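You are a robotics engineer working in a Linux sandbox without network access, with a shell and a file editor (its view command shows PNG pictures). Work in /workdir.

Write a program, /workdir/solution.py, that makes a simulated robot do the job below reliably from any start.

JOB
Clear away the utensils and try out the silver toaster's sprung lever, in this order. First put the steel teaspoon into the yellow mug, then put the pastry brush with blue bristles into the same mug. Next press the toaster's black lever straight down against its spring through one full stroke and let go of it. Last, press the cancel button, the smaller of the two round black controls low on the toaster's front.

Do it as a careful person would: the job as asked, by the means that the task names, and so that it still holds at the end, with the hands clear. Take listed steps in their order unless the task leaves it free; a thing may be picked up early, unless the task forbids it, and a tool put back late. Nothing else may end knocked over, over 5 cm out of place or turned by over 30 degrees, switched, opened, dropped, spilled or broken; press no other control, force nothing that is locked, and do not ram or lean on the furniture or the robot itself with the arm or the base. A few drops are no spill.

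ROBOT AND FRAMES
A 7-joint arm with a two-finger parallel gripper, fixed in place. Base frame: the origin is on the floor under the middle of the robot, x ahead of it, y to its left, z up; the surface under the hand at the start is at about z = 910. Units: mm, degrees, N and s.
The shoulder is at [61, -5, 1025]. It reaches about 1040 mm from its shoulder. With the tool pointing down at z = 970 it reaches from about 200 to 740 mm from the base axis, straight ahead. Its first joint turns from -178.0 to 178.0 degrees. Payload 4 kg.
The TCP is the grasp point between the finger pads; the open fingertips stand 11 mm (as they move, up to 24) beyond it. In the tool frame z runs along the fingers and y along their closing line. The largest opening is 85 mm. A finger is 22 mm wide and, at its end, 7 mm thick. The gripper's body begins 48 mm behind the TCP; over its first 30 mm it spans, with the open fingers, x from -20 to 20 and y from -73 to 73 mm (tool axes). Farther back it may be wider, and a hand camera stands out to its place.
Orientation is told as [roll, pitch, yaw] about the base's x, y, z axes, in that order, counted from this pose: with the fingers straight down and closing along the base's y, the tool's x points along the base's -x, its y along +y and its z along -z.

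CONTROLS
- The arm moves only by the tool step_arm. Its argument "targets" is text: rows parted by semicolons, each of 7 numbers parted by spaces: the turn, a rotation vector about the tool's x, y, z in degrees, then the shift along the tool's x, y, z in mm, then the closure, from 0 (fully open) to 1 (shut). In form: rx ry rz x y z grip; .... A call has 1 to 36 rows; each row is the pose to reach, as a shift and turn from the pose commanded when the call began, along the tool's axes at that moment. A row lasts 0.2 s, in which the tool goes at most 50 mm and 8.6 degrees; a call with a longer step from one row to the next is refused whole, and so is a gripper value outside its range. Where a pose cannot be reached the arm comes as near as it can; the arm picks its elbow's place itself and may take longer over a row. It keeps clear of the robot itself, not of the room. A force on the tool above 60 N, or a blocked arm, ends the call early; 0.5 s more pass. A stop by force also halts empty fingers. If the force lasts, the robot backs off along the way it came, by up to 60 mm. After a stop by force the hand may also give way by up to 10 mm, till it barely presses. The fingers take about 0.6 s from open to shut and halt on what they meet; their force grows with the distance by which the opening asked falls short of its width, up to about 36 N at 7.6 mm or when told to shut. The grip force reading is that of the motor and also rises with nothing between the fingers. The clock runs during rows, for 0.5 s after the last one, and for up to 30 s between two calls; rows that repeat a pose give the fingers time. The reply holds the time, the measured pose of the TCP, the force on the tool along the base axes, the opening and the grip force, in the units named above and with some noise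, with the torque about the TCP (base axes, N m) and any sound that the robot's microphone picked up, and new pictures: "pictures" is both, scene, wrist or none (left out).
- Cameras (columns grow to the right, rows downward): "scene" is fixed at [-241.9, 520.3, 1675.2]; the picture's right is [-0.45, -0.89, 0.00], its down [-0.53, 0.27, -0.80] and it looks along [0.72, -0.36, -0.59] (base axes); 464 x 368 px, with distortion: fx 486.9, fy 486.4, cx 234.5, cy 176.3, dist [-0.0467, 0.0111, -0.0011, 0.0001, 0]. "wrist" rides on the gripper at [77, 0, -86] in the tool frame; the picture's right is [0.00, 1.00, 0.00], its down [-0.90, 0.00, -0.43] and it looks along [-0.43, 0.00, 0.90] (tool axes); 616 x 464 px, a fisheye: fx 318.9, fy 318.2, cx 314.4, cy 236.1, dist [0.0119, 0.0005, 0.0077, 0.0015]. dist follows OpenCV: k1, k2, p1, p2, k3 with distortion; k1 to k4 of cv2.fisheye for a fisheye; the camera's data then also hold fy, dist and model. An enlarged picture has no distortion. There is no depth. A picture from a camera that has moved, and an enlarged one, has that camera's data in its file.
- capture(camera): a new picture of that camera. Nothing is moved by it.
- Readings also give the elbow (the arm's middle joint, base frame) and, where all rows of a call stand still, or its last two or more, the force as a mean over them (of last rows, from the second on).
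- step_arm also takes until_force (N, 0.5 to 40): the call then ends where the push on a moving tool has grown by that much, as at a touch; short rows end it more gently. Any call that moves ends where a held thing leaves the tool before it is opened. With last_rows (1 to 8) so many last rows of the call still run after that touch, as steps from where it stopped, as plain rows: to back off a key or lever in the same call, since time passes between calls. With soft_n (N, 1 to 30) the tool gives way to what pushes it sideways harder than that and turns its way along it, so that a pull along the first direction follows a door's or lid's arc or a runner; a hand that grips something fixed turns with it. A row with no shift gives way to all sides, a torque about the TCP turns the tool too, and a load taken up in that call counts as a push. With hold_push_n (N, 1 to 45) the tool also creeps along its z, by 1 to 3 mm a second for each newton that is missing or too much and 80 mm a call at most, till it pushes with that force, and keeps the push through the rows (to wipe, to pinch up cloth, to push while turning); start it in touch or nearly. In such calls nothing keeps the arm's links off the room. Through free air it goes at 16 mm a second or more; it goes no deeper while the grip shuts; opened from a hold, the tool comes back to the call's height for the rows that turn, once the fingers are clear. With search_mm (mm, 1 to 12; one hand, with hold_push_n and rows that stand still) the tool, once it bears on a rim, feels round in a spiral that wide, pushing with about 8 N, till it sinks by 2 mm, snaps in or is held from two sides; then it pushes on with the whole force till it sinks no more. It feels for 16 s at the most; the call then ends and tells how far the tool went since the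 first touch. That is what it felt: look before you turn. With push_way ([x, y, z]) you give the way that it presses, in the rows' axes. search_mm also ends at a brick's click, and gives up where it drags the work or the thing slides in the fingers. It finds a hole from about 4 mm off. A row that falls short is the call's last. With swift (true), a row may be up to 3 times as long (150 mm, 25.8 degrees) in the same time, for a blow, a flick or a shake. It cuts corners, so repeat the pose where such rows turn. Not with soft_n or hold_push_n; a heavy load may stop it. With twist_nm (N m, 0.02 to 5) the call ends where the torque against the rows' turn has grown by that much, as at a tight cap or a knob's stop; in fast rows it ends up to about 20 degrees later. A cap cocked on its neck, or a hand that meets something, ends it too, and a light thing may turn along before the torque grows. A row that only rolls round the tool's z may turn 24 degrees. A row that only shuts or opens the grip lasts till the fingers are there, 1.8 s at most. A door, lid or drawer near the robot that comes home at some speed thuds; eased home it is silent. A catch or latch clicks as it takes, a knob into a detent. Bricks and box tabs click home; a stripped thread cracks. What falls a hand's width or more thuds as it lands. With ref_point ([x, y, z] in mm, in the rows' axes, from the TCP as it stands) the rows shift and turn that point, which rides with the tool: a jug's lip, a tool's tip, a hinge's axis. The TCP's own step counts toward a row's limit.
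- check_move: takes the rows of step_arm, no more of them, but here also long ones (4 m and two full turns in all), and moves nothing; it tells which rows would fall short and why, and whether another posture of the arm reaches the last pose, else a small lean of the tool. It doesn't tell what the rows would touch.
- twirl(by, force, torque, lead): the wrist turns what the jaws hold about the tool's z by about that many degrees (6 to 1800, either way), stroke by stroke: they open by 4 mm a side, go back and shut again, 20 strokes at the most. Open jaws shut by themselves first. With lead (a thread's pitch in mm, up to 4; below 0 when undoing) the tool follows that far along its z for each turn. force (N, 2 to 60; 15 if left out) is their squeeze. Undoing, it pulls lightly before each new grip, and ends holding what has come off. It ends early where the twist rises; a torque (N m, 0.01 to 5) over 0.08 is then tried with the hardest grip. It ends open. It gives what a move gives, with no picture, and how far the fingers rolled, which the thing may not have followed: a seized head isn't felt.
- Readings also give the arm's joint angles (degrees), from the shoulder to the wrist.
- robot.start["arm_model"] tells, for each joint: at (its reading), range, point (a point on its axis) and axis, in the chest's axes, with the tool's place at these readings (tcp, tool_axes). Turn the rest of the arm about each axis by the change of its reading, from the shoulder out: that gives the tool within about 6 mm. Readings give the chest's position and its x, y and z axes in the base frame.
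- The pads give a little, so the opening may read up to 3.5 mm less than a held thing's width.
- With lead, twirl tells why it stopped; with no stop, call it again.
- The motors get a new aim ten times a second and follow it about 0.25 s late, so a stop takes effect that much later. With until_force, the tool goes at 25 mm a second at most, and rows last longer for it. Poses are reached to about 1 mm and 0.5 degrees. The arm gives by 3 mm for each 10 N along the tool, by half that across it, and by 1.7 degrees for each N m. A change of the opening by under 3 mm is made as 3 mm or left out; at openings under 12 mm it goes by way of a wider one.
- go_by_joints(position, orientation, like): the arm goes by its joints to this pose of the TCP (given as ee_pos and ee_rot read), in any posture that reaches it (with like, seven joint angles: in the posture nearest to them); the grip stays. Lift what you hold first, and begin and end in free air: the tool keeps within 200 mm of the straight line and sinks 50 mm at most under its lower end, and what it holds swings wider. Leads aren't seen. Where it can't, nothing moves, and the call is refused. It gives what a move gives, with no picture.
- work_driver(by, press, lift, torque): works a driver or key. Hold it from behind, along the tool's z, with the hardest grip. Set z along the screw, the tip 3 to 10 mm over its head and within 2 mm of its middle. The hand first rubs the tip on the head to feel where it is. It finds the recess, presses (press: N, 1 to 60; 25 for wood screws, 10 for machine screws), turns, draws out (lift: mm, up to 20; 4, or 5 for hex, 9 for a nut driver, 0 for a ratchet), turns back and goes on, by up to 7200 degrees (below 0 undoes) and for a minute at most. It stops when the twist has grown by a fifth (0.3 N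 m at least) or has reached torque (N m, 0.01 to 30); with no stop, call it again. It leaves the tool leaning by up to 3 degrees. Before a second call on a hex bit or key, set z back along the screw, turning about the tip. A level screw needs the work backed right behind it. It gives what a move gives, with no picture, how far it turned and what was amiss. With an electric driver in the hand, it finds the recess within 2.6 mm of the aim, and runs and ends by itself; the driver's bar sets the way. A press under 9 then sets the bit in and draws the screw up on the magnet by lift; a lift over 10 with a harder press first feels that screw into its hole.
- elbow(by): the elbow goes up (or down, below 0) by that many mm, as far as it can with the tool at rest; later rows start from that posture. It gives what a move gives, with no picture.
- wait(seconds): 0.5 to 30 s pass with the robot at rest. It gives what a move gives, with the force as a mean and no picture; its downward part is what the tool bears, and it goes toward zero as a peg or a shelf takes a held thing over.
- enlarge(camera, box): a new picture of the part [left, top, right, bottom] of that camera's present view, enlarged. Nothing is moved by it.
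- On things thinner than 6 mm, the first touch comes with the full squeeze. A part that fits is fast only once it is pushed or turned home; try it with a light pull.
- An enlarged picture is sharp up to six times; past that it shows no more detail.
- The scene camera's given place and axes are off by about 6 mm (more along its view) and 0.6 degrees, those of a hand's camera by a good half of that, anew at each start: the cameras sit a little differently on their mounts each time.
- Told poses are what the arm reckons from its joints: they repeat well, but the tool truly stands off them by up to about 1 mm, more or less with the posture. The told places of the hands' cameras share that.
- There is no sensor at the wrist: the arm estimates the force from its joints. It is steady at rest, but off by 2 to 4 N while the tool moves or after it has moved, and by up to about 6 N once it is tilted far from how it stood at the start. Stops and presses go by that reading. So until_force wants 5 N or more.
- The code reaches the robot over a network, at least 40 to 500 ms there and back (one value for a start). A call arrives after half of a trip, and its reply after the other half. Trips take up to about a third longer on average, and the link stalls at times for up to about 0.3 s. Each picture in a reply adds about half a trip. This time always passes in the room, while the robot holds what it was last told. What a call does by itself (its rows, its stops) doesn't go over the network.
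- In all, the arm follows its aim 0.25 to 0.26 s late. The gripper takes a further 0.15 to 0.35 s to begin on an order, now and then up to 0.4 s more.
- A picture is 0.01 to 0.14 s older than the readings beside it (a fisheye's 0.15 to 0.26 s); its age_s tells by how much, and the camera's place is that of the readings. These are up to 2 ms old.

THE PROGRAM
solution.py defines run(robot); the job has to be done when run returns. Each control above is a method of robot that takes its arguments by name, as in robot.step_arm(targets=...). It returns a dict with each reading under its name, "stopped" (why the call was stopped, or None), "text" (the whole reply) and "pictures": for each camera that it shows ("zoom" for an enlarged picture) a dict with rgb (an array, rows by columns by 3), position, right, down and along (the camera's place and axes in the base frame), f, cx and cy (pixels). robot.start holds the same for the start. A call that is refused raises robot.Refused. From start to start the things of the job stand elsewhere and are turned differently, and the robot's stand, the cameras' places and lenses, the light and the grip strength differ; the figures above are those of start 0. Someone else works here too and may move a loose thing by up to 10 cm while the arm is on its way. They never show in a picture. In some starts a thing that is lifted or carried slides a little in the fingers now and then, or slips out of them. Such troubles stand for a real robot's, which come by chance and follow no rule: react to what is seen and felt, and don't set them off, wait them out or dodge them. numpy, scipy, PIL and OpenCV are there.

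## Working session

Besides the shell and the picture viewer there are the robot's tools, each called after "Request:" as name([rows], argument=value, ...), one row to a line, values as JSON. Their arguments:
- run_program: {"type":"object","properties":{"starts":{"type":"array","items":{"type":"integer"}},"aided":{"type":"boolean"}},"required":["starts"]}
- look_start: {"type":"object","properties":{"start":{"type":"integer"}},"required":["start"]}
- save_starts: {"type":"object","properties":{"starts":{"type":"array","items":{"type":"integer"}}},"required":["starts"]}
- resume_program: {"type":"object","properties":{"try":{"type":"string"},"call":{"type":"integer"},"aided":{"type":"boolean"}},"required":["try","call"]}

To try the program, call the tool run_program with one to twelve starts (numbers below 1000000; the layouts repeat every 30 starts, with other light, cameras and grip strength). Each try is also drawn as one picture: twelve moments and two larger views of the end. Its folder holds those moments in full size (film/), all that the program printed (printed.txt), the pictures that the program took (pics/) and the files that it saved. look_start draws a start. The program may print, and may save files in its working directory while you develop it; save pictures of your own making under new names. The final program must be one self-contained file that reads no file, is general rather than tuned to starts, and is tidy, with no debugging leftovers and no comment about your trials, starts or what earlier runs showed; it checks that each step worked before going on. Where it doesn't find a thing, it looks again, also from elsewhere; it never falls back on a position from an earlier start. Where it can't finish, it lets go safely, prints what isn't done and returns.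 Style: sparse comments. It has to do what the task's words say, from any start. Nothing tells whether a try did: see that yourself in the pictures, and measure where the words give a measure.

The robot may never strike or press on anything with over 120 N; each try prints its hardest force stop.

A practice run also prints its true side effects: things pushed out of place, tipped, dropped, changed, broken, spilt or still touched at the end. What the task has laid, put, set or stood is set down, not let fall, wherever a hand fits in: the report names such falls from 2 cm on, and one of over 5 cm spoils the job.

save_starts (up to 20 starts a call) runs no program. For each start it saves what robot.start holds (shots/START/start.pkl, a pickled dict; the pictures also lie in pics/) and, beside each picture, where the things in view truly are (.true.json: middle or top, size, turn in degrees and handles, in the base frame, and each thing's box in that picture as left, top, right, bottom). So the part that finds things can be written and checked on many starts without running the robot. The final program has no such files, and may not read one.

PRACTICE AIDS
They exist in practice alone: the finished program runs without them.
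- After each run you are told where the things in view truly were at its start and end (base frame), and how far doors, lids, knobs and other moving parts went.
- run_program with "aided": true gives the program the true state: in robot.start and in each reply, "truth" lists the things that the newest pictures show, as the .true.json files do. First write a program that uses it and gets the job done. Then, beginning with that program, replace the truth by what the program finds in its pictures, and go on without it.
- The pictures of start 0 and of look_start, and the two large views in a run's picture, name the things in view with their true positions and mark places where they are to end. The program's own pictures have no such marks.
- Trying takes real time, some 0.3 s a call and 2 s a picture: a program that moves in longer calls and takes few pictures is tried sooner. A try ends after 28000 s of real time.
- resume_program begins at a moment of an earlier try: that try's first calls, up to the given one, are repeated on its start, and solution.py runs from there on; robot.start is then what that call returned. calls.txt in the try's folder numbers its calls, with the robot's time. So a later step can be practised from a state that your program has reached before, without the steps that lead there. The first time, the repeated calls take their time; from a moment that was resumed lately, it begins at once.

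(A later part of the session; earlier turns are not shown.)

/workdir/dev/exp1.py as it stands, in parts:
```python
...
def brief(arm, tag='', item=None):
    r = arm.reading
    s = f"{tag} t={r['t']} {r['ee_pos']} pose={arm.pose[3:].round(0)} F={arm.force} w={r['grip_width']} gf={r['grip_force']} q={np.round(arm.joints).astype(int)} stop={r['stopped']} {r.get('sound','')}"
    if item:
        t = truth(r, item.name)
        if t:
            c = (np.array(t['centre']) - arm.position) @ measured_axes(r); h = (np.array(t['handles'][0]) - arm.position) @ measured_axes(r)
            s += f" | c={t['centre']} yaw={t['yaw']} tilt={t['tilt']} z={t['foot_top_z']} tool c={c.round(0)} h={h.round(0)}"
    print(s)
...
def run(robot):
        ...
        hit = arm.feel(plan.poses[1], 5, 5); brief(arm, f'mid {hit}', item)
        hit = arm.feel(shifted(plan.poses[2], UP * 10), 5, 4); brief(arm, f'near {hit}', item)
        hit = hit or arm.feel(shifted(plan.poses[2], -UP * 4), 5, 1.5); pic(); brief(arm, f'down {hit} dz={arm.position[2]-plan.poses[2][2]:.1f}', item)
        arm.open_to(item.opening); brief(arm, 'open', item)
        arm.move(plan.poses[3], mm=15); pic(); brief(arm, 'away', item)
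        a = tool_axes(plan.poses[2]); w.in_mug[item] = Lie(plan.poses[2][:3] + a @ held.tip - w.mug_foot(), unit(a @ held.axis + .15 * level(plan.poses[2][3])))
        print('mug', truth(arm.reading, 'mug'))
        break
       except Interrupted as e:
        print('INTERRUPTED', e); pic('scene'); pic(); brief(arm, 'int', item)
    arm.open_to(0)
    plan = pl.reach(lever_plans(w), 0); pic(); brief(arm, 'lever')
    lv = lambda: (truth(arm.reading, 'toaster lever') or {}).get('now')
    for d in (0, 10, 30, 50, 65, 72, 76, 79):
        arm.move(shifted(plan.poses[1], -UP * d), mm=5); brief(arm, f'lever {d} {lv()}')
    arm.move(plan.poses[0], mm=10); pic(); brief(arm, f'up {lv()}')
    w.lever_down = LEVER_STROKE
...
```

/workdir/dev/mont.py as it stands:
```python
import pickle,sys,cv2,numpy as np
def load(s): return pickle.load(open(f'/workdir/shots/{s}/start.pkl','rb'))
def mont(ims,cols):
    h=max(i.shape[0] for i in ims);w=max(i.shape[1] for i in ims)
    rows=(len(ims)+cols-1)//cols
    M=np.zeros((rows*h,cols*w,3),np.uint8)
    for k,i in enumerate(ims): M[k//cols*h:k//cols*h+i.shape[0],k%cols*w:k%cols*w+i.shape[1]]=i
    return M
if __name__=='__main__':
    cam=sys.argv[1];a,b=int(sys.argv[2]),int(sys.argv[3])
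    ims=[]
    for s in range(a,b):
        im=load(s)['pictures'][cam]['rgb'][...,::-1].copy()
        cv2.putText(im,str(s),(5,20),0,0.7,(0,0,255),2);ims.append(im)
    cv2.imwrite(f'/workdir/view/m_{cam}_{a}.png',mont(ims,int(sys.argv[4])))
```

```bash
cd /workdir; head -16 runs/006_start6/printed.txt | cut -c1-290; ls runs/006_start6/pics/*.png | xargs -n1 basename | tr '\n' ' '; cat > dev/pics.py <<'E'
import sys,cv2,glob,os
sys.path.insert(0,'/workdir/dev')
from mont import mont
d=glob.glob(f'/workdir/runs/{int(sys.argv[1]):03d}_*')[0]; cols=int(sys.argv[2]); sc=float(sys.argv[3]); ims=[]
for n in sys.argv[4:]:
    for f in sorted(glob.glob(f'{d}/pics/{int(n):03d}_*.png')):
        im=cv2.imread(f); k=sc*464/im.shape[0]; im=cv2.resize(im,None,fx=k,fy=k,interpolation=cv2.INTER_AREA)
        cv2.putText(im,os.path.basename(f)[:-4],(5,14),0,.45,(0,0,255),1); ims.append(im)
cv2.imwrite('/workdir/view/a.png',mont(ims,cols))
E
```

```text
surveyed t=22.9 [380.6, -185.7, 1240.8] pose=[-390.    2.    0.] F=[ 0.1  0.  -0.6] w=85.0 gf=0.1 q=[-21   9  12  61  -2 108   2] stop=None 
hover t=31.1 [347.9, 200.3, 1026.4] pose=[-409.   25.    0.] F=[ 0.9  1.6 -1.6] w=32.5 gf=0.0 q=[  24   14  -39  103   33   78 -122] stop=None  | c=[379.0, 166.0, 917.0] yaw=-49.0 tilt=0 z=[910.0, 924.0] tool c=[ -4.  -1. 119.] h=[-22.  -1. 111.]
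low t=33.7 [349.2, 200.4, 944.0] pose=[-409.   25.    0.] F=[ 1.4  1.3 -0.7] w=32.5 gf=0.1 q=[  28   21  -36  112   39   67 -133] stop=None  | c=[379.0, 166.0, 917.0] yaw=-49.0 tilt=0 z=[910.0, 924.0] tool c=[30. -0. 44.] h=[12.  1. 36.]
touch True dz=-1.5 t=37.2 [349.4, 200.6, 935.9] pose=[-409.   25.    0.] F=[ 0.8  0.2 -0.5] w=32.5 gf=0.5 q=[  28   22  -36  114   40   65 -134] stop=stopped in row 12: the force on the tool changed by as much as was asked; the commanded pose now lies on the row's line, as far along as the
at t=38.2 [349.1, 199.9, 936.9] pose=[-409.   25.    0.] F=[ 1.4  0.3 -1.5] w=32.5 gf=0.1 q=[  28   22  -36  113   40   66 -134] stop=None 
shut t=39.7 [349.1, 199.9, 936.9] pose=[-409.   25.    0.] F=[ 1.35  0.37 -1.46] w=8.8 gf=43.9 q=[  28   22  -36  113   40   66 -134] stop=None  | c=[379.0, 166.0, 917.0] yaw=-49.0 tilt=1 z=[910.0, 925.0] tool c=[33. -1. 37.] h=[15.  0. 29.]
lifted t=41.5 [348.6, 200.1, 988.1] pose=[-409.   25.    0.] F=[ 0.8  0.8 -1.7] w=8.8 gf=43.8 q=[  27   17  -37  108   35   72 -127] stop=None  | c=[379.0, 167.0, 969.0] yaw=-48.0 tilt=1 z=[961.0, 976.0] tool c=[32. -1. 37.] h=[15. -0. 29.]
over t=51.2 [414.8, -263.2, 1156.3] pose=[-270.  -58.    0.] F=[ 0.9 -0.3  0.5] w=8.4 gf=43.3 q=[-23  10 -27 103  63  82  68] stop=None  | c=[415.0, -281.0, 1113.0] yaw=86.0 tilt=86 z=[1043.0, 1183.0] tool c=[27. -0. 38.] h=[10.  0. 29.]
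mid False t=54.8 [414.8, -264.8, 1106.8] pose=[-270.  -58.    0.] F=[ 2.4 -1.1 -0.2] w=8.4 gf=43.4 q=[-24  14 -28 109  66  80  59] stop=None  | c=[415.0, -282.0, 1064.0] yaw=90.0 tilt=86 z=[994.0, 1134.0] tool c=[27.  0. 37.] h=[10.  0. 29.]
near False t=59.0 [414.7, -284.4, 1045.1] pose=[-270.  -50.    0.] F=[ 0.  -0.6 -0.9] w=8.4 gf=43.7 q=[-29  17 -27 111  64  69  60] stop=None  | c=[414.0, -296.0, 1000.0] yaw=92.0 tilt=78 z=[930.0, 1070.0] tool c=[27. -0. 38.] h=[10. -1. 29.]
down False dz=-4.3 t=61.7 [414.6, -283.9, 1030.6] pose=[-270.  -50.    0.] F=[ 0.6 -0.1 -0.7] w=8.4 gf=43.5 q=[-29  18 -26 113  66  68  57] stop=None  | c=[415.0, -295.0, 986.0] yaw=89.0 tilt=78 z=[916.0, 1055.0] tool c=[27.  0. 37.] h=[10.  0. 29.]
open t=63.7 [414.6, -283.9, 1030.8] pose=[-270.  -50.    0.] F=[ 0.57  0.34 -0.24] w=31.8 gf=0.0 q=[-28  18 -26 113  66  68  56] stop=None  | c=[415.0, -300.0, 984.0] yaw=89.0 tilt=76 z=[915.0, 1054.0] tool c=[26.  0. 42.] h=[ 8.  0. 34.]
away t=65.4 [415.1, -237.7, 1089.6] pose=[-270.  -50.    0.] F=[ 1.  -0.3 -1. ] w=31.8 gf=0.2 q=[-24  13 -29 106  58  78  64] stop=None  | c=[415.0, -300.0, 984.0] yaw=89.0 tilt=76 z=[915.0, 1054.0] tool c=[ 41.   1. 116.] h=[ 23.   1. 107.]
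mug {'name': 'mug', 'centre': [397.0, -280.0, 957.0], 'size': [116.0, 78.0, 95.0], 'yaw': -155.0, 'tilt': 0, 'foot_top_z': [910.0, 1005.0], 'handles': [[348.0, -303.0, 965.0]]}
hover t=73.2 [588.0, 249.2, 1218.9] pose=[-360.   25.    0.] F=[ 0.7  0.9 -2. ] w=42.0 gf=0.0 q=[ 21  25 -22  50  24  87 -37] stop=None  | c=[620.0, 250.0, 1105.0] yaw=0.0 tilt=0 z=[1100.0, 1111.0] tool c=[-19.  -0. 117.] h=[-54.  -0. 100.]
low t=75.8 [586.6, 249.4, 1133.4] pose=[-360.   25.    0.] F=[ 0.8  0.4 -0.4] w=42.0 gf=0.0 q=[ 18  23 -24  69  26  71 -42] stop=None  | c=[620.0, 250.0, 1105.0] yaw=0.0 tilt=0 z=[1100.0, 1111.0] tool c=[18. -0. 40.] h=[-17.  -1.  23.]
000_scene.png 000_wrist.png 004_wrist.png 006_wrist.png 009_wrist.png 011_wrist.png 014_wrist.png 016_wrist.png 019_scene.png 022_wrist.png 024_zoom.png 026_wrist.png 032_wrist.png 038_wrist.png 039_zoom.png 044_wrist.png 048_wrist.png 050_scene.png 054_wrist.png 055_zoom.png 057_wrist.png 062_wrist.png 066_scene.png 067_wrist.png 069_scene.png 
```

View /workdir/runs/006_start6/film.png

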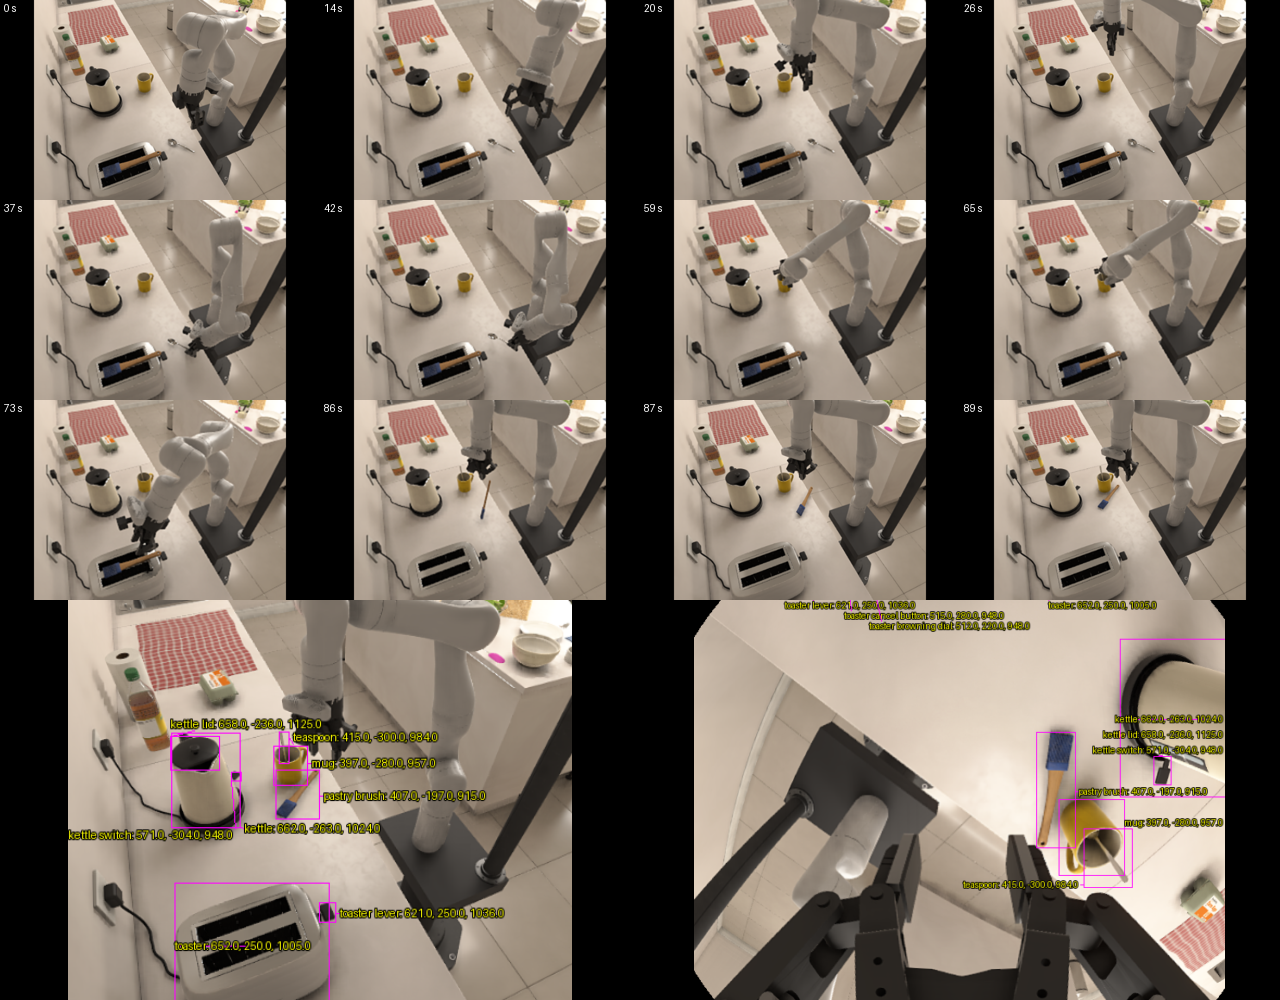

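```bash
cd /workdir; python3 dev/pics.py 6 4 0.8 6 14 22 24 32 38 39 44 48 54 55 62
```

```text
(no output)
```

View /workdir/view/a.png

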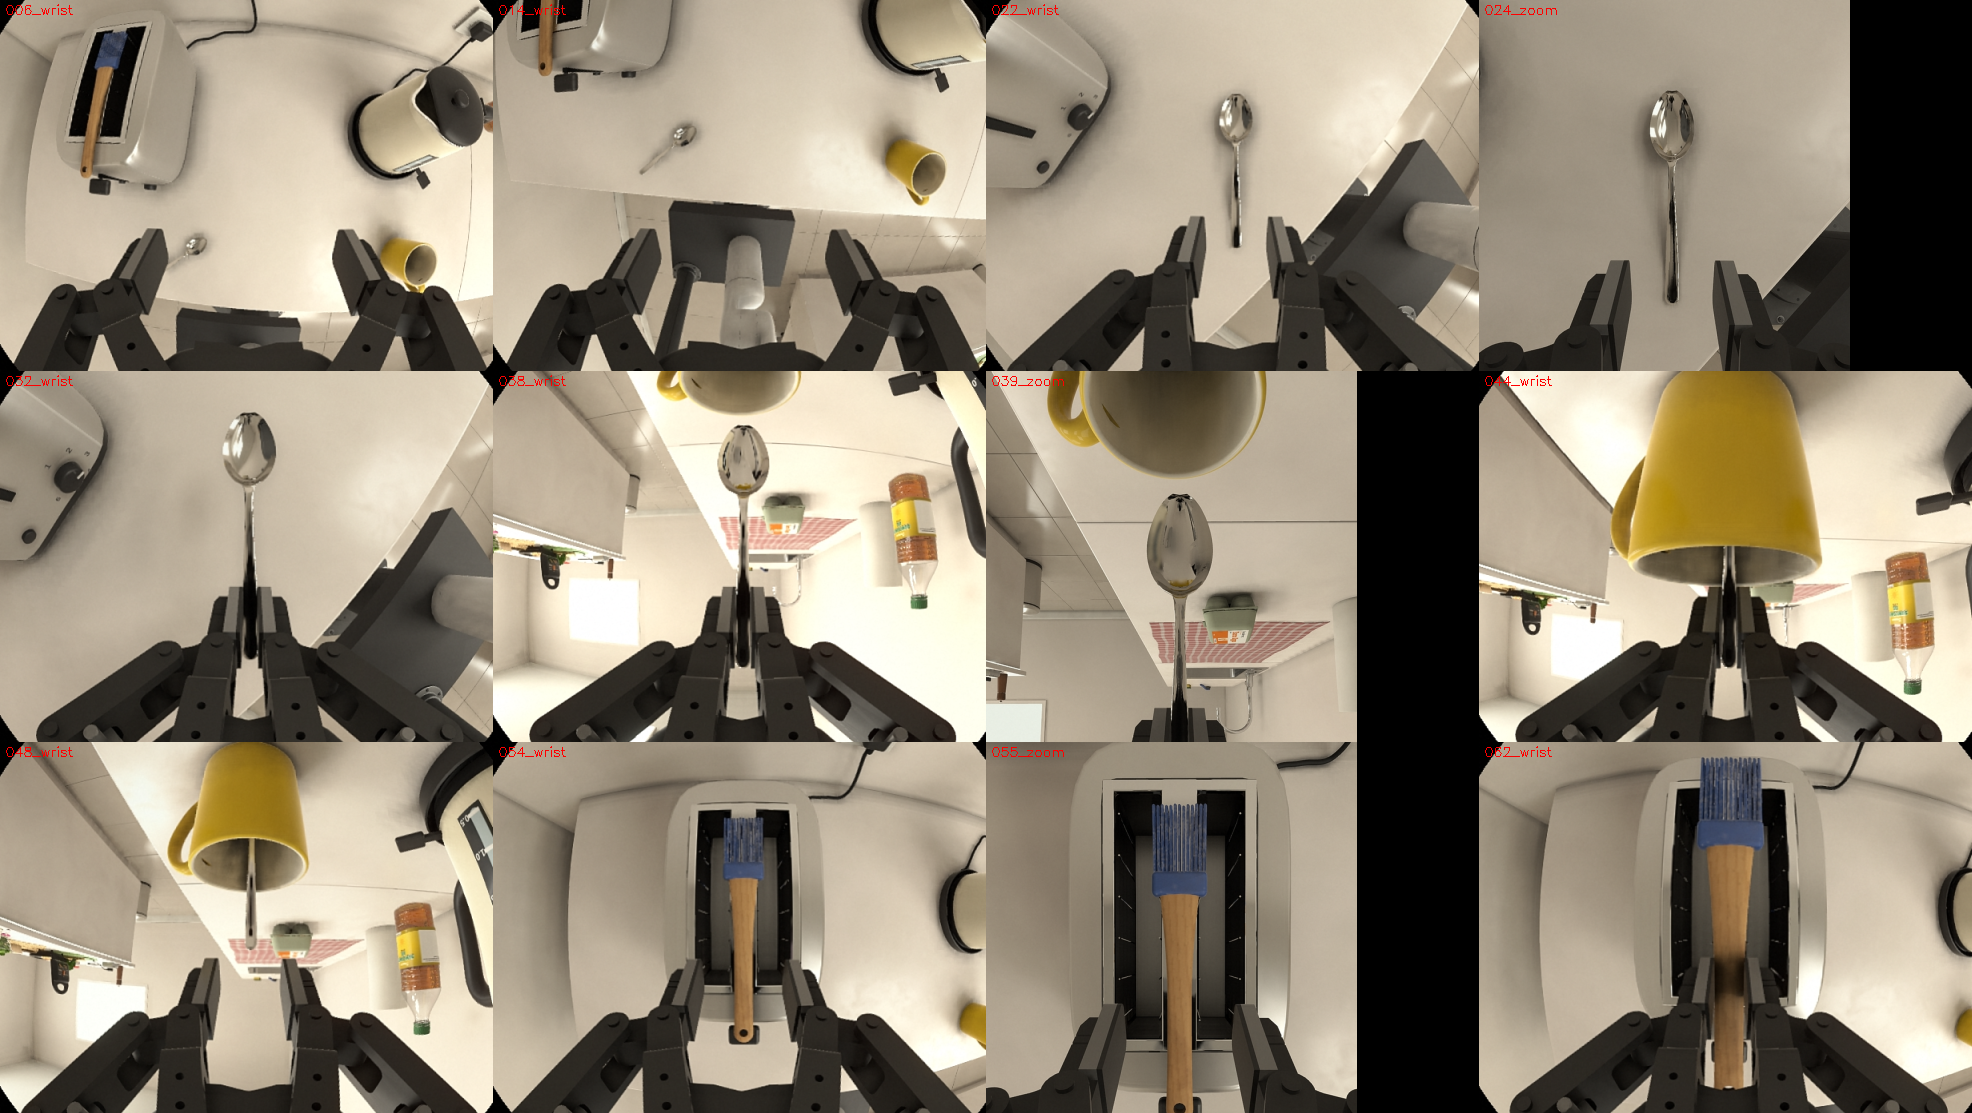

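```bash
cd /workdir; python3 - <<'E'
s=open('dev/exp1.py').read()
s='''
_LOG=open('log.txt','w',buffering=1)
import builtins
def print(*a): builtins.print(*a,file=_LOG)
'''+s
s=s.replace("       except Interrupted as e:","       except Failure as e:\n        print('FAIL',e); break\n       except Interrupted as e:")
s=s.replace("stop={r['stopped']}","stop={(r['stopped'] or '')[:60]}")
open('dev/exp1.py','w').write(s)
E
cat dev/p1_core.py dev/exp1.py > solution.py
```

```text
(no output)
```

Request:
run_program(starts=[1,2,3,4,9,21], aided=true)

```text
start 1: the program ran to its end; ended at 127 s after 86 calls; force stops 0; side effects: none; picture: runs/007_start1/film.png
truly, at the start (base frame, mm): teaspoon middle [450.0, 449.0, 917.0], turned 33.0 degrees; mug middle [432.0, -157.0, 957.0], turned 114.0 degrees; pastry brush middle [570.0, 250.0, 1105.0], turned 0.0 degrees; toaster lever middle [571.0, 250.0, 1036.0], slid to -0.0 (shut 0.0, open 76.0); toaster cancel button middle [465.0, 280.0, 948.0], slid to -0.0 (shut 0.0, open 2.0); kettle lid middle [608.0, -236.0, 1125.0], turned to -0.0 degrees (shut 0.0, open 82.0); kettle middle [612.0, -263.0, 1024.0], turned -80.0 degrees; kettle switch middle [521.0, -304.0, 948.0], turned to 0.0 degrees (shut 0.0, open 14.0); kettle base middle [607.0, -232.0, 921.0], turned -80.0 degrees; toaster browning dial middle [462.0, 220.0, 948.0], turned to 100.0 degrees (shut 0.0, open 250.0)
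truly, at the end (base frame, mm): teaspoon middle [462.0, -168.0, 982.0], turned -165.0 degrees; mug middle [432.0, -157.0, 957.0], turned 114.0 degrees; pastry brush middle [570.0, 250.0, 1105.0], turned 0.0 degrees; toaster lever middle [571.0, 250.0, 1036.0], slid to -0.0 (shut 0.0, open 76.0); toaster cancel button middle [465.0, 280.0, 948.0], slid to -0.0 (shut 0.0, open 2.0); toaster browning dial middle [462.0, 220.0, 948.0], turned to 100.0 degrees (shut 0.0, open 250.0); toaster middle [602.0, 250.0, 1005.0], turned -90.0 degrees; toaster cord middle [799.0, 126.0, 943.0]
truly, parts that move: toaster lever slides from 0 (shut) to 76 (open) mm: -0 at the start, -0 to 75.4 on the way, -0 at the end; toaster cancel button slides from 0 (shut) to 2 (open) mm: -0 at the start, -0 to 1.4 on the way, -0 at the end; kettle lid turns from 0 (shut) to 82 (open) degrees: -0 at the start, -0 to -0 on the way, -0 at the end; kettle switch turns from 0 (shut) to 14 (open) degrees: 0 at the start, 0 to 0 on the way, 0 at the end; toaster browning dial turns from 0 (shut) to 250 (open) degrees: 100 at the start, 100 to 100 on the way, 100 at the end

start 2: the program ran to its end; ended at 137 s after 108 calls; force stops 0; side effects: none; picture: runs/007_start2/film.png
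truly, at the start (base frame, mm): teaspoon middle [402.0, 478.0, 917.0], turned -1.0 degrees; mug middle [646.0, 40.0, 957.0], turned -87.0 degrees; pastry brush middle [570.0, 250.0, 1105.0], turned 0.0 degrees; toaster lever middle [571.0, 250.0, 1036.0], slid to -0.0 (shut 0.0, open 76.0); toaster cancel button middle [465.0, 280.0, 948.0], slid to -0.0 (shut 0.0, open 2.0); toaster browning dial middle [462.0, 220.0, 948.0], turned to 100.0 degrees (shut 0.0, open 250.0); kettle lid middle [608.0, -236.0, 1125.0], turned to -0.0 degrees (shut 0.0, open 82.0); toaster middle [602.0, 250.0, 1005.0], turned -90.0 degrees
truly, at the end (base frame, mm): teaspoon middle [670.0, 59.0, 983.0], turned 179.0 degrees; mug middle [646.0, 40.0, 957.0], turned -87.0 degrees; pastry brush middle [570.0, 250.0, 1105.0], turned 0.0 degrees; toaster lever middle [571.0, 250.0, 1036.0], slid to -0.0 (shut 0.0, open 76.0); toaster browning dial middle [462.0, 220.0, 948.0], turned to 100.0 degrees (shut 0.0, open 250.0); toaster middle [602.0, 250.0, 1005.0], turned -90.0 degrees; toaster cord middle [799.0, 126.0, 943.0]
truly, parts that move: toaster lever slides from 0 (shut) to 76 (open) mm: -0 at the start, -0 to 75.4 on the way, -0 at the end; toaster cancel button slides from 0 (shut) to 2 (open) mm: -0 at the start, -0 to -0 on the way, -0 at the end; toaster browning dial turns from 0 (shut) to 250 (open) degrees: 100 at the start, 100 to 100 on the way, 100 at the end; kettle lid turns from 0 (shut) to 82 (open) degrees: -0 at the start, -0 to -0 on the way, -0 at the end; kettle switch turns from 0 (shut) to 14 (open) degrees: 0 at the start, 0 to 0 on the way, 0 at the end

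start 3: the program ran to its end; ended at 131 s after 103 calls; force stops 0; side effects: none; picture: runs/007_start3/film.png
truly, at the start (base frame, mm): teaspoon middle [213.0, 366.0, 917.0], turned -73.0 degrees; mug middle [365.0, -113.0, 957.0], turned -109.0 degrees; pastry brush middle [520.0, 300.0, 1105.0], turned 0.0 degrees; toaster lever middle [521.0, 300.0, 1036.0], slid to -0.0 (shut 0.0, open 76.0); toaster cancel button middle [415.0, 330.0, 948.0], slid to -0.0 (shut 0.0, open 2.0); kettle lid middle [558.0, -186.0, 1125.0], turned to -0.0 degrees (shut 0.0, open 82.0); kettle middle [562.0, -213.0, 1024.0], turned -80.0 degrees; toaster browning dial middle [412.0, 270.0, 948.0], turned to 100.0 degrees (shut 0.0, open 250.0); kettle switch middle [471.0, -254.0, 948.0], turned to 0.0 degrees (shut 0.0, open 14.0); kettle base middle [557.0, -182.0, 921.0], turned -80.0 degrees; toaster middle [552.0, 300.0, 1005.0], turned -90.0 degrees; toaster plug middle [788.0, 120.0, 1080.0], turned -90.0 degrees
truly, at the end (base frame, mm): teaspoon middle [375.0, -117.0, 980.0], turned 99.0 degrees; mug middle [365.0, -113.0, 957.0], turned -109.0 degrees; pastry brush middle [384.0, -123.0, 1011.0], turned 104.0 degrees; toaster lever middle [521.0, 300.0, 1036.0], slid to -0.0 (shut 0.0, open 76.0); toaster browning dial middle [412.0, 270.0, 948.0], turned to 100.0 degrees (shut 0.0, open 250.0); toaster middle [552.0, 300.0, 1005.0], turned -90.0 degrees; toaster cord middle [749.0, 176.0, 943.0]
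truly, parts that move: toaster lever slides from 0 (shut) to 76 (open) mm: -0 at the start, -0 to 75.4 on the way, -0 at the end; toaster cancel button slides from 0 (shut) to 2 (open) mm: -0 at the start, -0 to -0 on the way, -0 at the end; kettle lid turns from 0 (shut) to 82 (open) degrees: -0 at the start, -0 to -0 on the way, -0 at the end; toaster browning dial turns from 0 (shut) to 250 (open) degrees: 100 at the start, 100 to 100 on the way, 100 at the end; kettle switch turns from 0 (shut) to 14 (open) degrees: 0 at the start, 0 to 0 on the way, 0 at the end

start 4: the program crashed; ended at 21 s after 15 calls; force stops 0; side effects: none; picture: runs/007_start4/film.png
truly, at the start (base frame, mm): teaspoon middle [478.0, 469.0, 917.0], turned -18.0 degrees; mug middle [260.0, -3.0, 957.0], turned 163.0 degrees; pastry brush middle [520.0, 200.0, 1105.0], turned 0.0 degrees; toaster lever middle [521.0, 200.0, 1036.0], slid to -0.0 (shut 0.0, open 76.0); toaster cancel button middle [415.0, 230.0, 948.0], slid to -0.0 (shut 0.0, open 2.0); toaster browning dial middle [412.0, 170.0, 948.0], turned to 100.0 degrees (shut 0.0, open 250.0); toaster middle [552.0, 200.0, 1005.0], turned -90.0 degrees
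truly, at the end (base frame, mm): mug middle [260.0, -3.0, 957.0], turned 163.0 degrees; pastry brush middle [520.0, 200.0, 1105.0], turned 0.0 degrees; toaster lever middle [521.0, 200.0, 1036.0], slid to -0.0 (shut 0.0, open 76.0); kettle lid middle [558.0, -286.0, 1125.0], turned to -0.0 degrees (shut 0.0, open 82.0); kettle middle [562.0, -313.0, 1024.0], turned -80.0 degrees; kettle switch middle [471.0, -354.0, 948.0], turned to 0.0 degrees (shut 0.0, open 14.0); kettle base middle [557.0, -282.0, 921.0], turned -80.0 degrees
truly, parts that move: toaster lever slides from 0 (shut) to 76 (open) mm: -0 at the start, -0 to -0 on the way, -0 at the end; toaster cancel button slides from 0 (shut) to 2 (open) mm: -0 at the start, -0 to -0 on the way, -0 at the end; toaster browning dial turns from 0 (shut) to 250 (open) degrees: 100 at the start, 100 to 100 on the way, 100 at the end; kettle lid turns from 0 (shut) to 82 (open) degrees: -0 at the start, -0 to -0 on the way, -0 at the end; kettle switch turns from 0 (shut) to 14 (open) degrees: 0 at the start, 0 to 0 on the way, 0 at the end
Traceback (most recent call last):
  File "solution.py", line 633, in run
    arm.open_to(item.opening); r = pic('scene'); w.lying[item] = true_lie(r, item); true_mug(r, w)
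                                                                 ~~~~~~~~^^^^^^^^^
  File "solution.py", line 536, in true_lie
    t = truth(r, item.name); ax = level(t['yaw'])
                                        ~^^^^^^^
TypeError: 'NoneType' object is not subscriptable

start 9: the program ran to its end; ended at 116 s after 67 calls; force stops 0; side effects: none; picture: runs/007_start9/film.png
truly, at the start (base frame, mm): teaspoon middle [309.0, 220.0, 917.0], turned 139.0 degrees; mug middle [499.0, 25.0, 957.0], turned -30.0 degrees; pastry brush middle [520.0, 250.0, 1105.0], turned 0.0 degrees; toaster lever middle [521.0, 250.0, 1036.0], slid to -0.0 (shut 0.0, open 76.0); toaster cancel button middle [415.0, 280.0, 948.0], slid to -0.0 (shut 0.0, open 2.0); toaster middle [552.0, 250.0, 1005.0], turned -90.0 degrees; toaster browning dial middle [412.0, 220.0, 948.0], turned to 100.0 degrees (shut 0.0, open 250.0); toaster plug middle [788.0, 70.0, 1080.0], turned -90.0 degrees
truly, at the end (base frame, mm): teaspoon middle [309.0, 220.0, 917.0], turned 139.0 degrees; mug middle [499.0, 25.0, 957.0], turned -30.0 degrees; pastry brush middle [510.0, 19.0, 1007.0], turned 150.0 degrees; toaster lever middle [521.0, 250.0, 1036.0], slid to -0.0 (shut 0.0, open 76.0); toaster cancel button middle [415.0, 280.0, 948.0], slid to -0.0 (shut 0.0, open 2.0); toaster browning dial middle [412.0, 220.0, 948.0], turned to 100.0 degrees (shut 0.0, open 250.0); toaster middle [552.0, 250.0, 1005.0], turned -90.0 degrees; toaster cord middle [749.0, 126.0, 943.0]
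truly, parts that move: toaster lever slides from 0 (shut) to 76 (open) mm: -0 at the start, -0 to 75.4 on the way, -0 at the end; toaster cancel button slides from 0 (shut) to 2 (open) mm: -0 at the start, -0 to 1.5 on the way, -0 at the end; toaster browning dial turns from 0 (shut) to 250 (open) degrees: 100 at the start, 100 to 100 on the way, 100 at the end; kettle lid turns from 0 (shut) to 82 (open) degrees: -0 at the start, -0 to -0 on the way, -0 at the end; kettle switch turns from 0 (shut) to 14 (open) degrees: 0 at the start, 0 to 0 on the way, 0 at the end

start 21: the program ran to its end; ended at 156 s after 90 calls; force stops 0; side effects: none; picture: runs/007_start21/film.png
truly, at the start (base frame, mm): teaspoon middle [559.0, 60.0, 917.0], turned -39.0 degrees; mug middle [392.0, -92.0, 957.0], turned -141.0 degrees; pastry brush middle [615.0, -261.0, 1105.0], turned -45.0 degrees; toaster lever middle [616.0, -262.0, 1036.0], slid to -0.0 (shut 0.0, open 76.0); toaster cancel button middle [562.0, -166.0, 948.0], slid to -0.0 (shut 0.0, open 2.0); toaster browning dial middle [517.0, -206.0, 948.0], turned to 100.0 degrees (shut 0.0, open 250.0); toaster middle [638.0, -284.0, 1005.0], turned -135.0 degrees; kettle lid middle [299.0, -632.0, 1125.0], turned to -0.0 degrees (shut 0.0, open 82.0)
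truly, at the end (base frame, mm): teaspoon middle [411.0, -102.0, 981.0], turned 100.0 degrees; mug middle [392.0, -92.0, 957.0], turned -141.0 degrees; pastry brush middle [412.0, -106.0, 1010.0], turned 103.0 degrees; toaster lever middle [616.0, -262.0, 1036.0], slid to -0.0 (shut 0.0, open 76.0); toaster cancel button middle [562.0, -166.0, 948.0], slid to -0.0 (shut 0.0, open 2.0); toaster browning dial middle [517.0, -206.0, 948.0], turned to 100.0 degrees (shut 0.0, open 250.0); toaster middle [638.0, -284.0, 1005.0], turned -135.0 degrees
truly, parts that move: toaster lever slides from 0 (shut) to 76 (open) mm: -0 at the start, -0 to 75.4 on the way, -0 at the end; toaster cancel button slides from 0 (shut) to 2 (open) mm: -0 at the start, -0 to 1.7 on the way, -0 at the end; toaster browning dial turns from 0 (shut) to 250 (open) degrees: 100 at the start, 100 to 100 on the way, 100 at the end; kettle lid turns from 0 (shut) to 82 (open) degrees: -0 at the start, -0 to -0 on the way, -0 at the end
```

```bash
cd /workdir; for s in 1 2; do echo == $s; sed -E 's/ pose=\[[^]]*\]//; s/ q=\[[^]]*\]//; s/ +/ /g' runs/007_start$s/log.txt | grep -av "^mug\|^at \|^low\|^near\|^mid" | cut -c1-230; done
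```

```text
== 1
surveyed t=19.5 [380.6, -185.7, 1240.8] F=[ 1.6 -1. 1.5] w=85.1 gf=0.1 stop= 
hover t=28.3 [413.5, 425.2, 1027.2] F=[ 3. -0.2 2.6] w=32.0 gf=0.0 stop= | c=[450.0, 449.0, 917.0] yaw=33.0 tilt=0 z=[910.0, 924.0] tool c=[ -7. -0. 118.] h=[-24. 0. 110.]
touch True dz=-1.1 t=35.2 [411.8, 423.3, 936.3] F=[ 2.2 -0.7 2.3] w=32.0 gf=0.1 stop=stopped in row 12: the force on the tool changed by as much | c=[450.0, 449.0, 917.0] yaw=33.0 tilt=0 z=[910.0, 924.0] tool c=[34. -1. 37.] h=[16
shut t=38.0 [412.5, 424.8, 937.3] F=[ 2.27 -0.4 1.22] w=8.8 gf=23.0 stop= | c=[450.0, 449.0, 917.0] yaw=33.0 tilt=1 z=[910.0, 924.0] tool c=[32. 0. 37.] h=[14. 1. 29.]
lifted t=39.9 [411.0, 424.7, 987.7] F=[ 3.3 -1. 0.4] w=8.8 gf=23.1 stop= | c=[448.0, 449.0, 967.0] yaw=33.0 tilt=0 z=[960.0, 974.0] tool c=[31. -0. 37.] h=[14. 0. 29.]
over t=52.2 [432.2, -176.4, 1156.5] F=[ 2.3 -1. 0.6] w=8.8 gf=23.0 stop= | c=[446.0, -173.0, 1109.0] yaw=-165.0 tilt=83 z=[1038.0, 1179.0] tool c=[33. -0. 37.] h=[15. -0. 30.]
down True dz=-1.7 t=64.1 [451.2, -171.9, 1032.8] F=[ 3.2 -1. 2.5] w=8.8 gf=23.3 stop=stopped in row 10: the force on the tool changed by as much | c=[458.0, -170.0, 984.0] yaw=-164.0 tilt=74 z=[915.0, 1053.0] tool c=[33. 0. 37.] h
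open t=66.3 [450.8, -171.8, 1032.9] F=[ 2.65 -1.15 1.51] w=31.7 gf=0.1 stop= | c=[462.0, -168.0, 982.0] yaw=-165.0 tilt=69 z=[914.0, 1050.0] tool c=[31. 0. 42.] h=[13. 1. 36.]
away t=68.2 [405.9, -183.0, 1089.0] F=[ 4.1 -1.3 0.4] w=31.7 gf=0.0 stop= | c=[462.0, -168.0, 982.0] yaw=-165.0 tilt=69 z=[914.0, 1050.0] tool c=[ 45. 0. 113.] h=[ 26. 0. 107.]
FAIL no clear way there
lever t=91.7 [439.3, 249.9, 1135.8] F=[ 3.3 -1.8 0.8] w=0.0 gf=17.0 stop= 
lever 0 -0.0 t=94.3 [439.4, 249.6, 1106.4] F=[ 1.7 -0.5 0.9] w=0.0 gf=17.7 stop= 
lever 10 1.4 t=95.9 [439.0, 250.2, 1097.2] F=[0.6 0. 2.1] w=0.0 gf=13.4 stop= 
lever 30 22.6 t=97.7 [439.1, 250.2, 1076.2] F=[ 3.7 -1.2 3.9] w=0.0 gf=13.1 stop= 
lever 50 42.2 t=99.5 [439.4, 249.7, 1056.6] F=[ 0.7 -1.3 5. ] w=0.0 gf=13.5 stop= 
lever 65 58.5 t=101.2 [439.7, 250.0, 1040.6] F=[ 0.4 -1.8 3.5] w=0.0 gf=12.8 stop= 
lever 72 75.4 t=102.5 [439.6, 249.7, 1034.0] F=[ 3.1 -1.3 2. ] w=0.0 gf=17.2 stop= 
lever 76 75.4 t=103.6 [440.0, 250.0, 1029.7] F=[ 2.6 -1. 1.9] w=0.0 gf=17.5 stop= 
lever 79 75.4 t=104.7 [439.7, 250.9, 1027.9] F=[ 2.8 -1.8 1.1] w=0.0 gf=18.0 stop= 
up 75.4 t=107.7 [438.8, 249.7, 1135.8] F=[ 3.3 -1. -0.3] w=0.0 gf=17.9 stop= 
button 75.4 t=118.3 [387.2, 280.2, 968.6] F=[ 3.1 -2.3 0.2] w=0.0 gf=17.1 stop= 
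press True -0.0 1.4 [0.0446508 0.5 0.29378312] t=124.2 [439.0, 280.5, 952.6] F=[ 1.2 -2.3 0.7] w=0.0 gf=13.2 stop=stopped in row 16: the force on the tool changed by as much 
end -0.0 t=126.4 [387.6, 280.0, 969.5] F=[ 4.2 -1.2 0.5] w=0.0 gf=17.4 stop= 
== 2
surveyed t=21.5 [381.2, -184.8, 1240.8] F=[-0.9 2.2 0. ] w=85.2 gf=0.0 stop= 
hover t=30.3 [354.6, 478.9, 1026.6] F=[-1.7 -0.1 -0.2] w=32.5 gf=0.1 stop= | c=[402.0, 478.0, 917.0] yaw=-1.0 tilt=0 z=[910.0, 924.0] tool c=[ -3. 0. 119.] h=[-21. 0. 111.]
touch True dz=-2.1 t=37.0 [356.7, 478.2, 935.3] F=[-0.1 1.8 0.7] w=32.5 gf=0.6 stop=stopped in row 13: the force on the tool changed by as much | c=[402.0, 478.0, 917.0] yaw=-1.0 tilt=0 z=[910.0, 924.0] tool c=[33. -1. 36.] h=[16.
shut t=39.6 [356.5, 479.5, 938.6] F=[-1.45 2.56 1.7 ] w=0.0 gf=20.9 stop= | c=[403.0, 478.0, 917.0] yaw=-1.0 tilt=1 z=[910.0, 924.0] tool c=[33. 1. 39.] h=[15. 1. 31.]
INTERRUPTED stopped in row 3: the held thing left the tool; the commanded pose is now the measured one
int t=40.8 [356.4, 479.4, 957.7] F=[-1.1 2.4 -2.3] w=0.0 gf=22.9 stop=stopped in row 3: the held thing left the tool; the commande | c=[403.0, 477.0, 917.0] yaw=-1.0 tilt=5 z=[909.0, 925.0] tool c=[25. 2. 57.] h=[ 7. 1. 48.]
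hover t=45.9 [358.0, 477.3, 1026.3] F=[-0.7 0.9 -1.6] w=31.9 gf=0.0 stop= | c=[403.0, 477.0, 917.0] yaw=-1.0 tilt=5 z=[909.0, 925.0] tool c=[ -5. -0. 118.] h=[-24. -1. 110.]
touch True dz=-1.2 t=52.0 [357.1, 478.4, 935.2] F=[-0.2 2. 2.7] w=31.9 gf=0.6 stop=stopped in row 11: the force on the tool changed by as much | c=[403.0, 477.0, 917.0] yaw=-1.0 tilt=5 z=[909.0, 925.0] tool c=[34. 1. 36.] h=[16. -
shut t=55.4 [357.2, 477.4, 936.3] F=[-0.26 2.22 0.78] w=8.7 gf=31.5 stop= | c=[403.0, 478.0, 917.0] yaw=-1.0 tilt=5 z=[909.0, 926.0] tool c=[33. -1. 37.] h=[15. -1. 28.]
lifted t=57.2 [357.9, 477.9, 986.9] F=[-0.6 2. -1.9] w=8.7 gf=30.8 stop= | c=[403.0, 478.0, 967.0] yaw=-1.0 tilt=5 z=[959.0, 976.0] tool c=[32. -1. 37.] h=[15. -1. 29.]
over t=72.9 [637.1, 58.7, 1157.9] F=[0.8 0.9 0.3] w=8.7 gf=31.2 stop= | c=[652.0, 59.0, 1112.0] yaw=178.0 tilt=83 z=[1042.0, 1182.0] tool c=[31. 0. 37.] h=[14. 0. 29.]
down False dz=-3.6 t=83.9 [656.8, 58.7, 1032.0] F=[-0.7 1. 0.4] w=8.7 gf=30.9 stop= | c=[665.0, 59.0, 984.0] yaw=180.0 tilt=76 z=[915.0, 1054.0] tool c=[32. 0. 37.] h=[13. 0. 29.]
open t=85.9 [656.7, 58.6, 1031.5] F=[-1.49 0.85 0.33] w=31.6 gf=0.1 stop= | c=[670.0, 59.0, 983.0] yaw=179.0 tilt=72 z=[914.0, 1052.0] tool c=[29. 0. 41.] h=[11. 0. 34.]
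away t=87.7 [610.5, 59.5, 1089.7] F=[ 0.8 0.2 -0.7] w=31.6 gf=0.0 stop= | c=[670.0, 59.0, 983.0] yaw=179.0 tilt=72 z=[914.0, 1052.0] tool c=[ 44. -0. 114.] h=[ 26. -0. 107.]
FAIL no clear way there
lever t=107.5 [439.6, 251.1, 1135.9] F=[0.6 1.9 0.4] w=0.0 gf=25.5 stop= 
lever 0 -0.0 t=109.9 [439.8, 250.2, 1106.2] F=[0.9 2.4 2.3] w=0.0 gf=25.7 stop= 
lever 10 1.2 t=111.1 [439.0, 249.5, 1096.4] F=[0.8 3.7 0.4] w=0.0 gf=20.9 stop= 
lever 30 21.5 t=112.8 [439.7, 250.0, 1076.3] F=[-1.4 0.1 2.2] w=0.0 gf=20.9 stop= 
lever 50 41.1 t=114.6 [439.1, 250.1, 1056.6] F=[1.5 0.8 4.6] w=0.0 gf=21.3 stop= 
lever 65 56.1 t=116.2 [439.3, 249.9, 1041.5] F=[-3.7 0.2 2.3] w=0.0 gf=20.0 stop= 
lever 72 75.4 t=117.4 [440.4, 249.5, 1033.2] F=[ 0. 1.7 -0.1] w=0.0 gf=25.1 stop= 
lever 76 75.4 t=118.4 [439.2, 251.0, 1030.7] F=[0.8 1.4 0.6] w=0.0 gf=25.3 stop= 
lever 79 75.4 t=119.4 [439.4, 250.3, 1027.4] F=[0.7 2.5 1.2] w=0.0 gf=25.4 stop= 
up 75.4 t=122.5 [440.3, 249.3, 1135.9] F=[-1. -0.4 -0.4] w=0.0 gf=24.6 stop= 
button 75.4 t=128.8 [389.3, 280.3, 975.8] F=[1.3 1.9 0.3] w=0.0 gf=25.4 stop= 
press True -0.0 None [-0.20489249 0.1 0.51456452] t=134.3 [439.6, 280.1, 956.4] F=[-1.7 0.5 -1.5] w=0.0 gf=21.2 stop=stopped in row 16: the force on the tool changed by as much 
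end -0.0 t=136.3 [391.4, 278.9, 975.1] F=[1.6 1. 0.2] w=0.0 gf=25.5 stop= 
```

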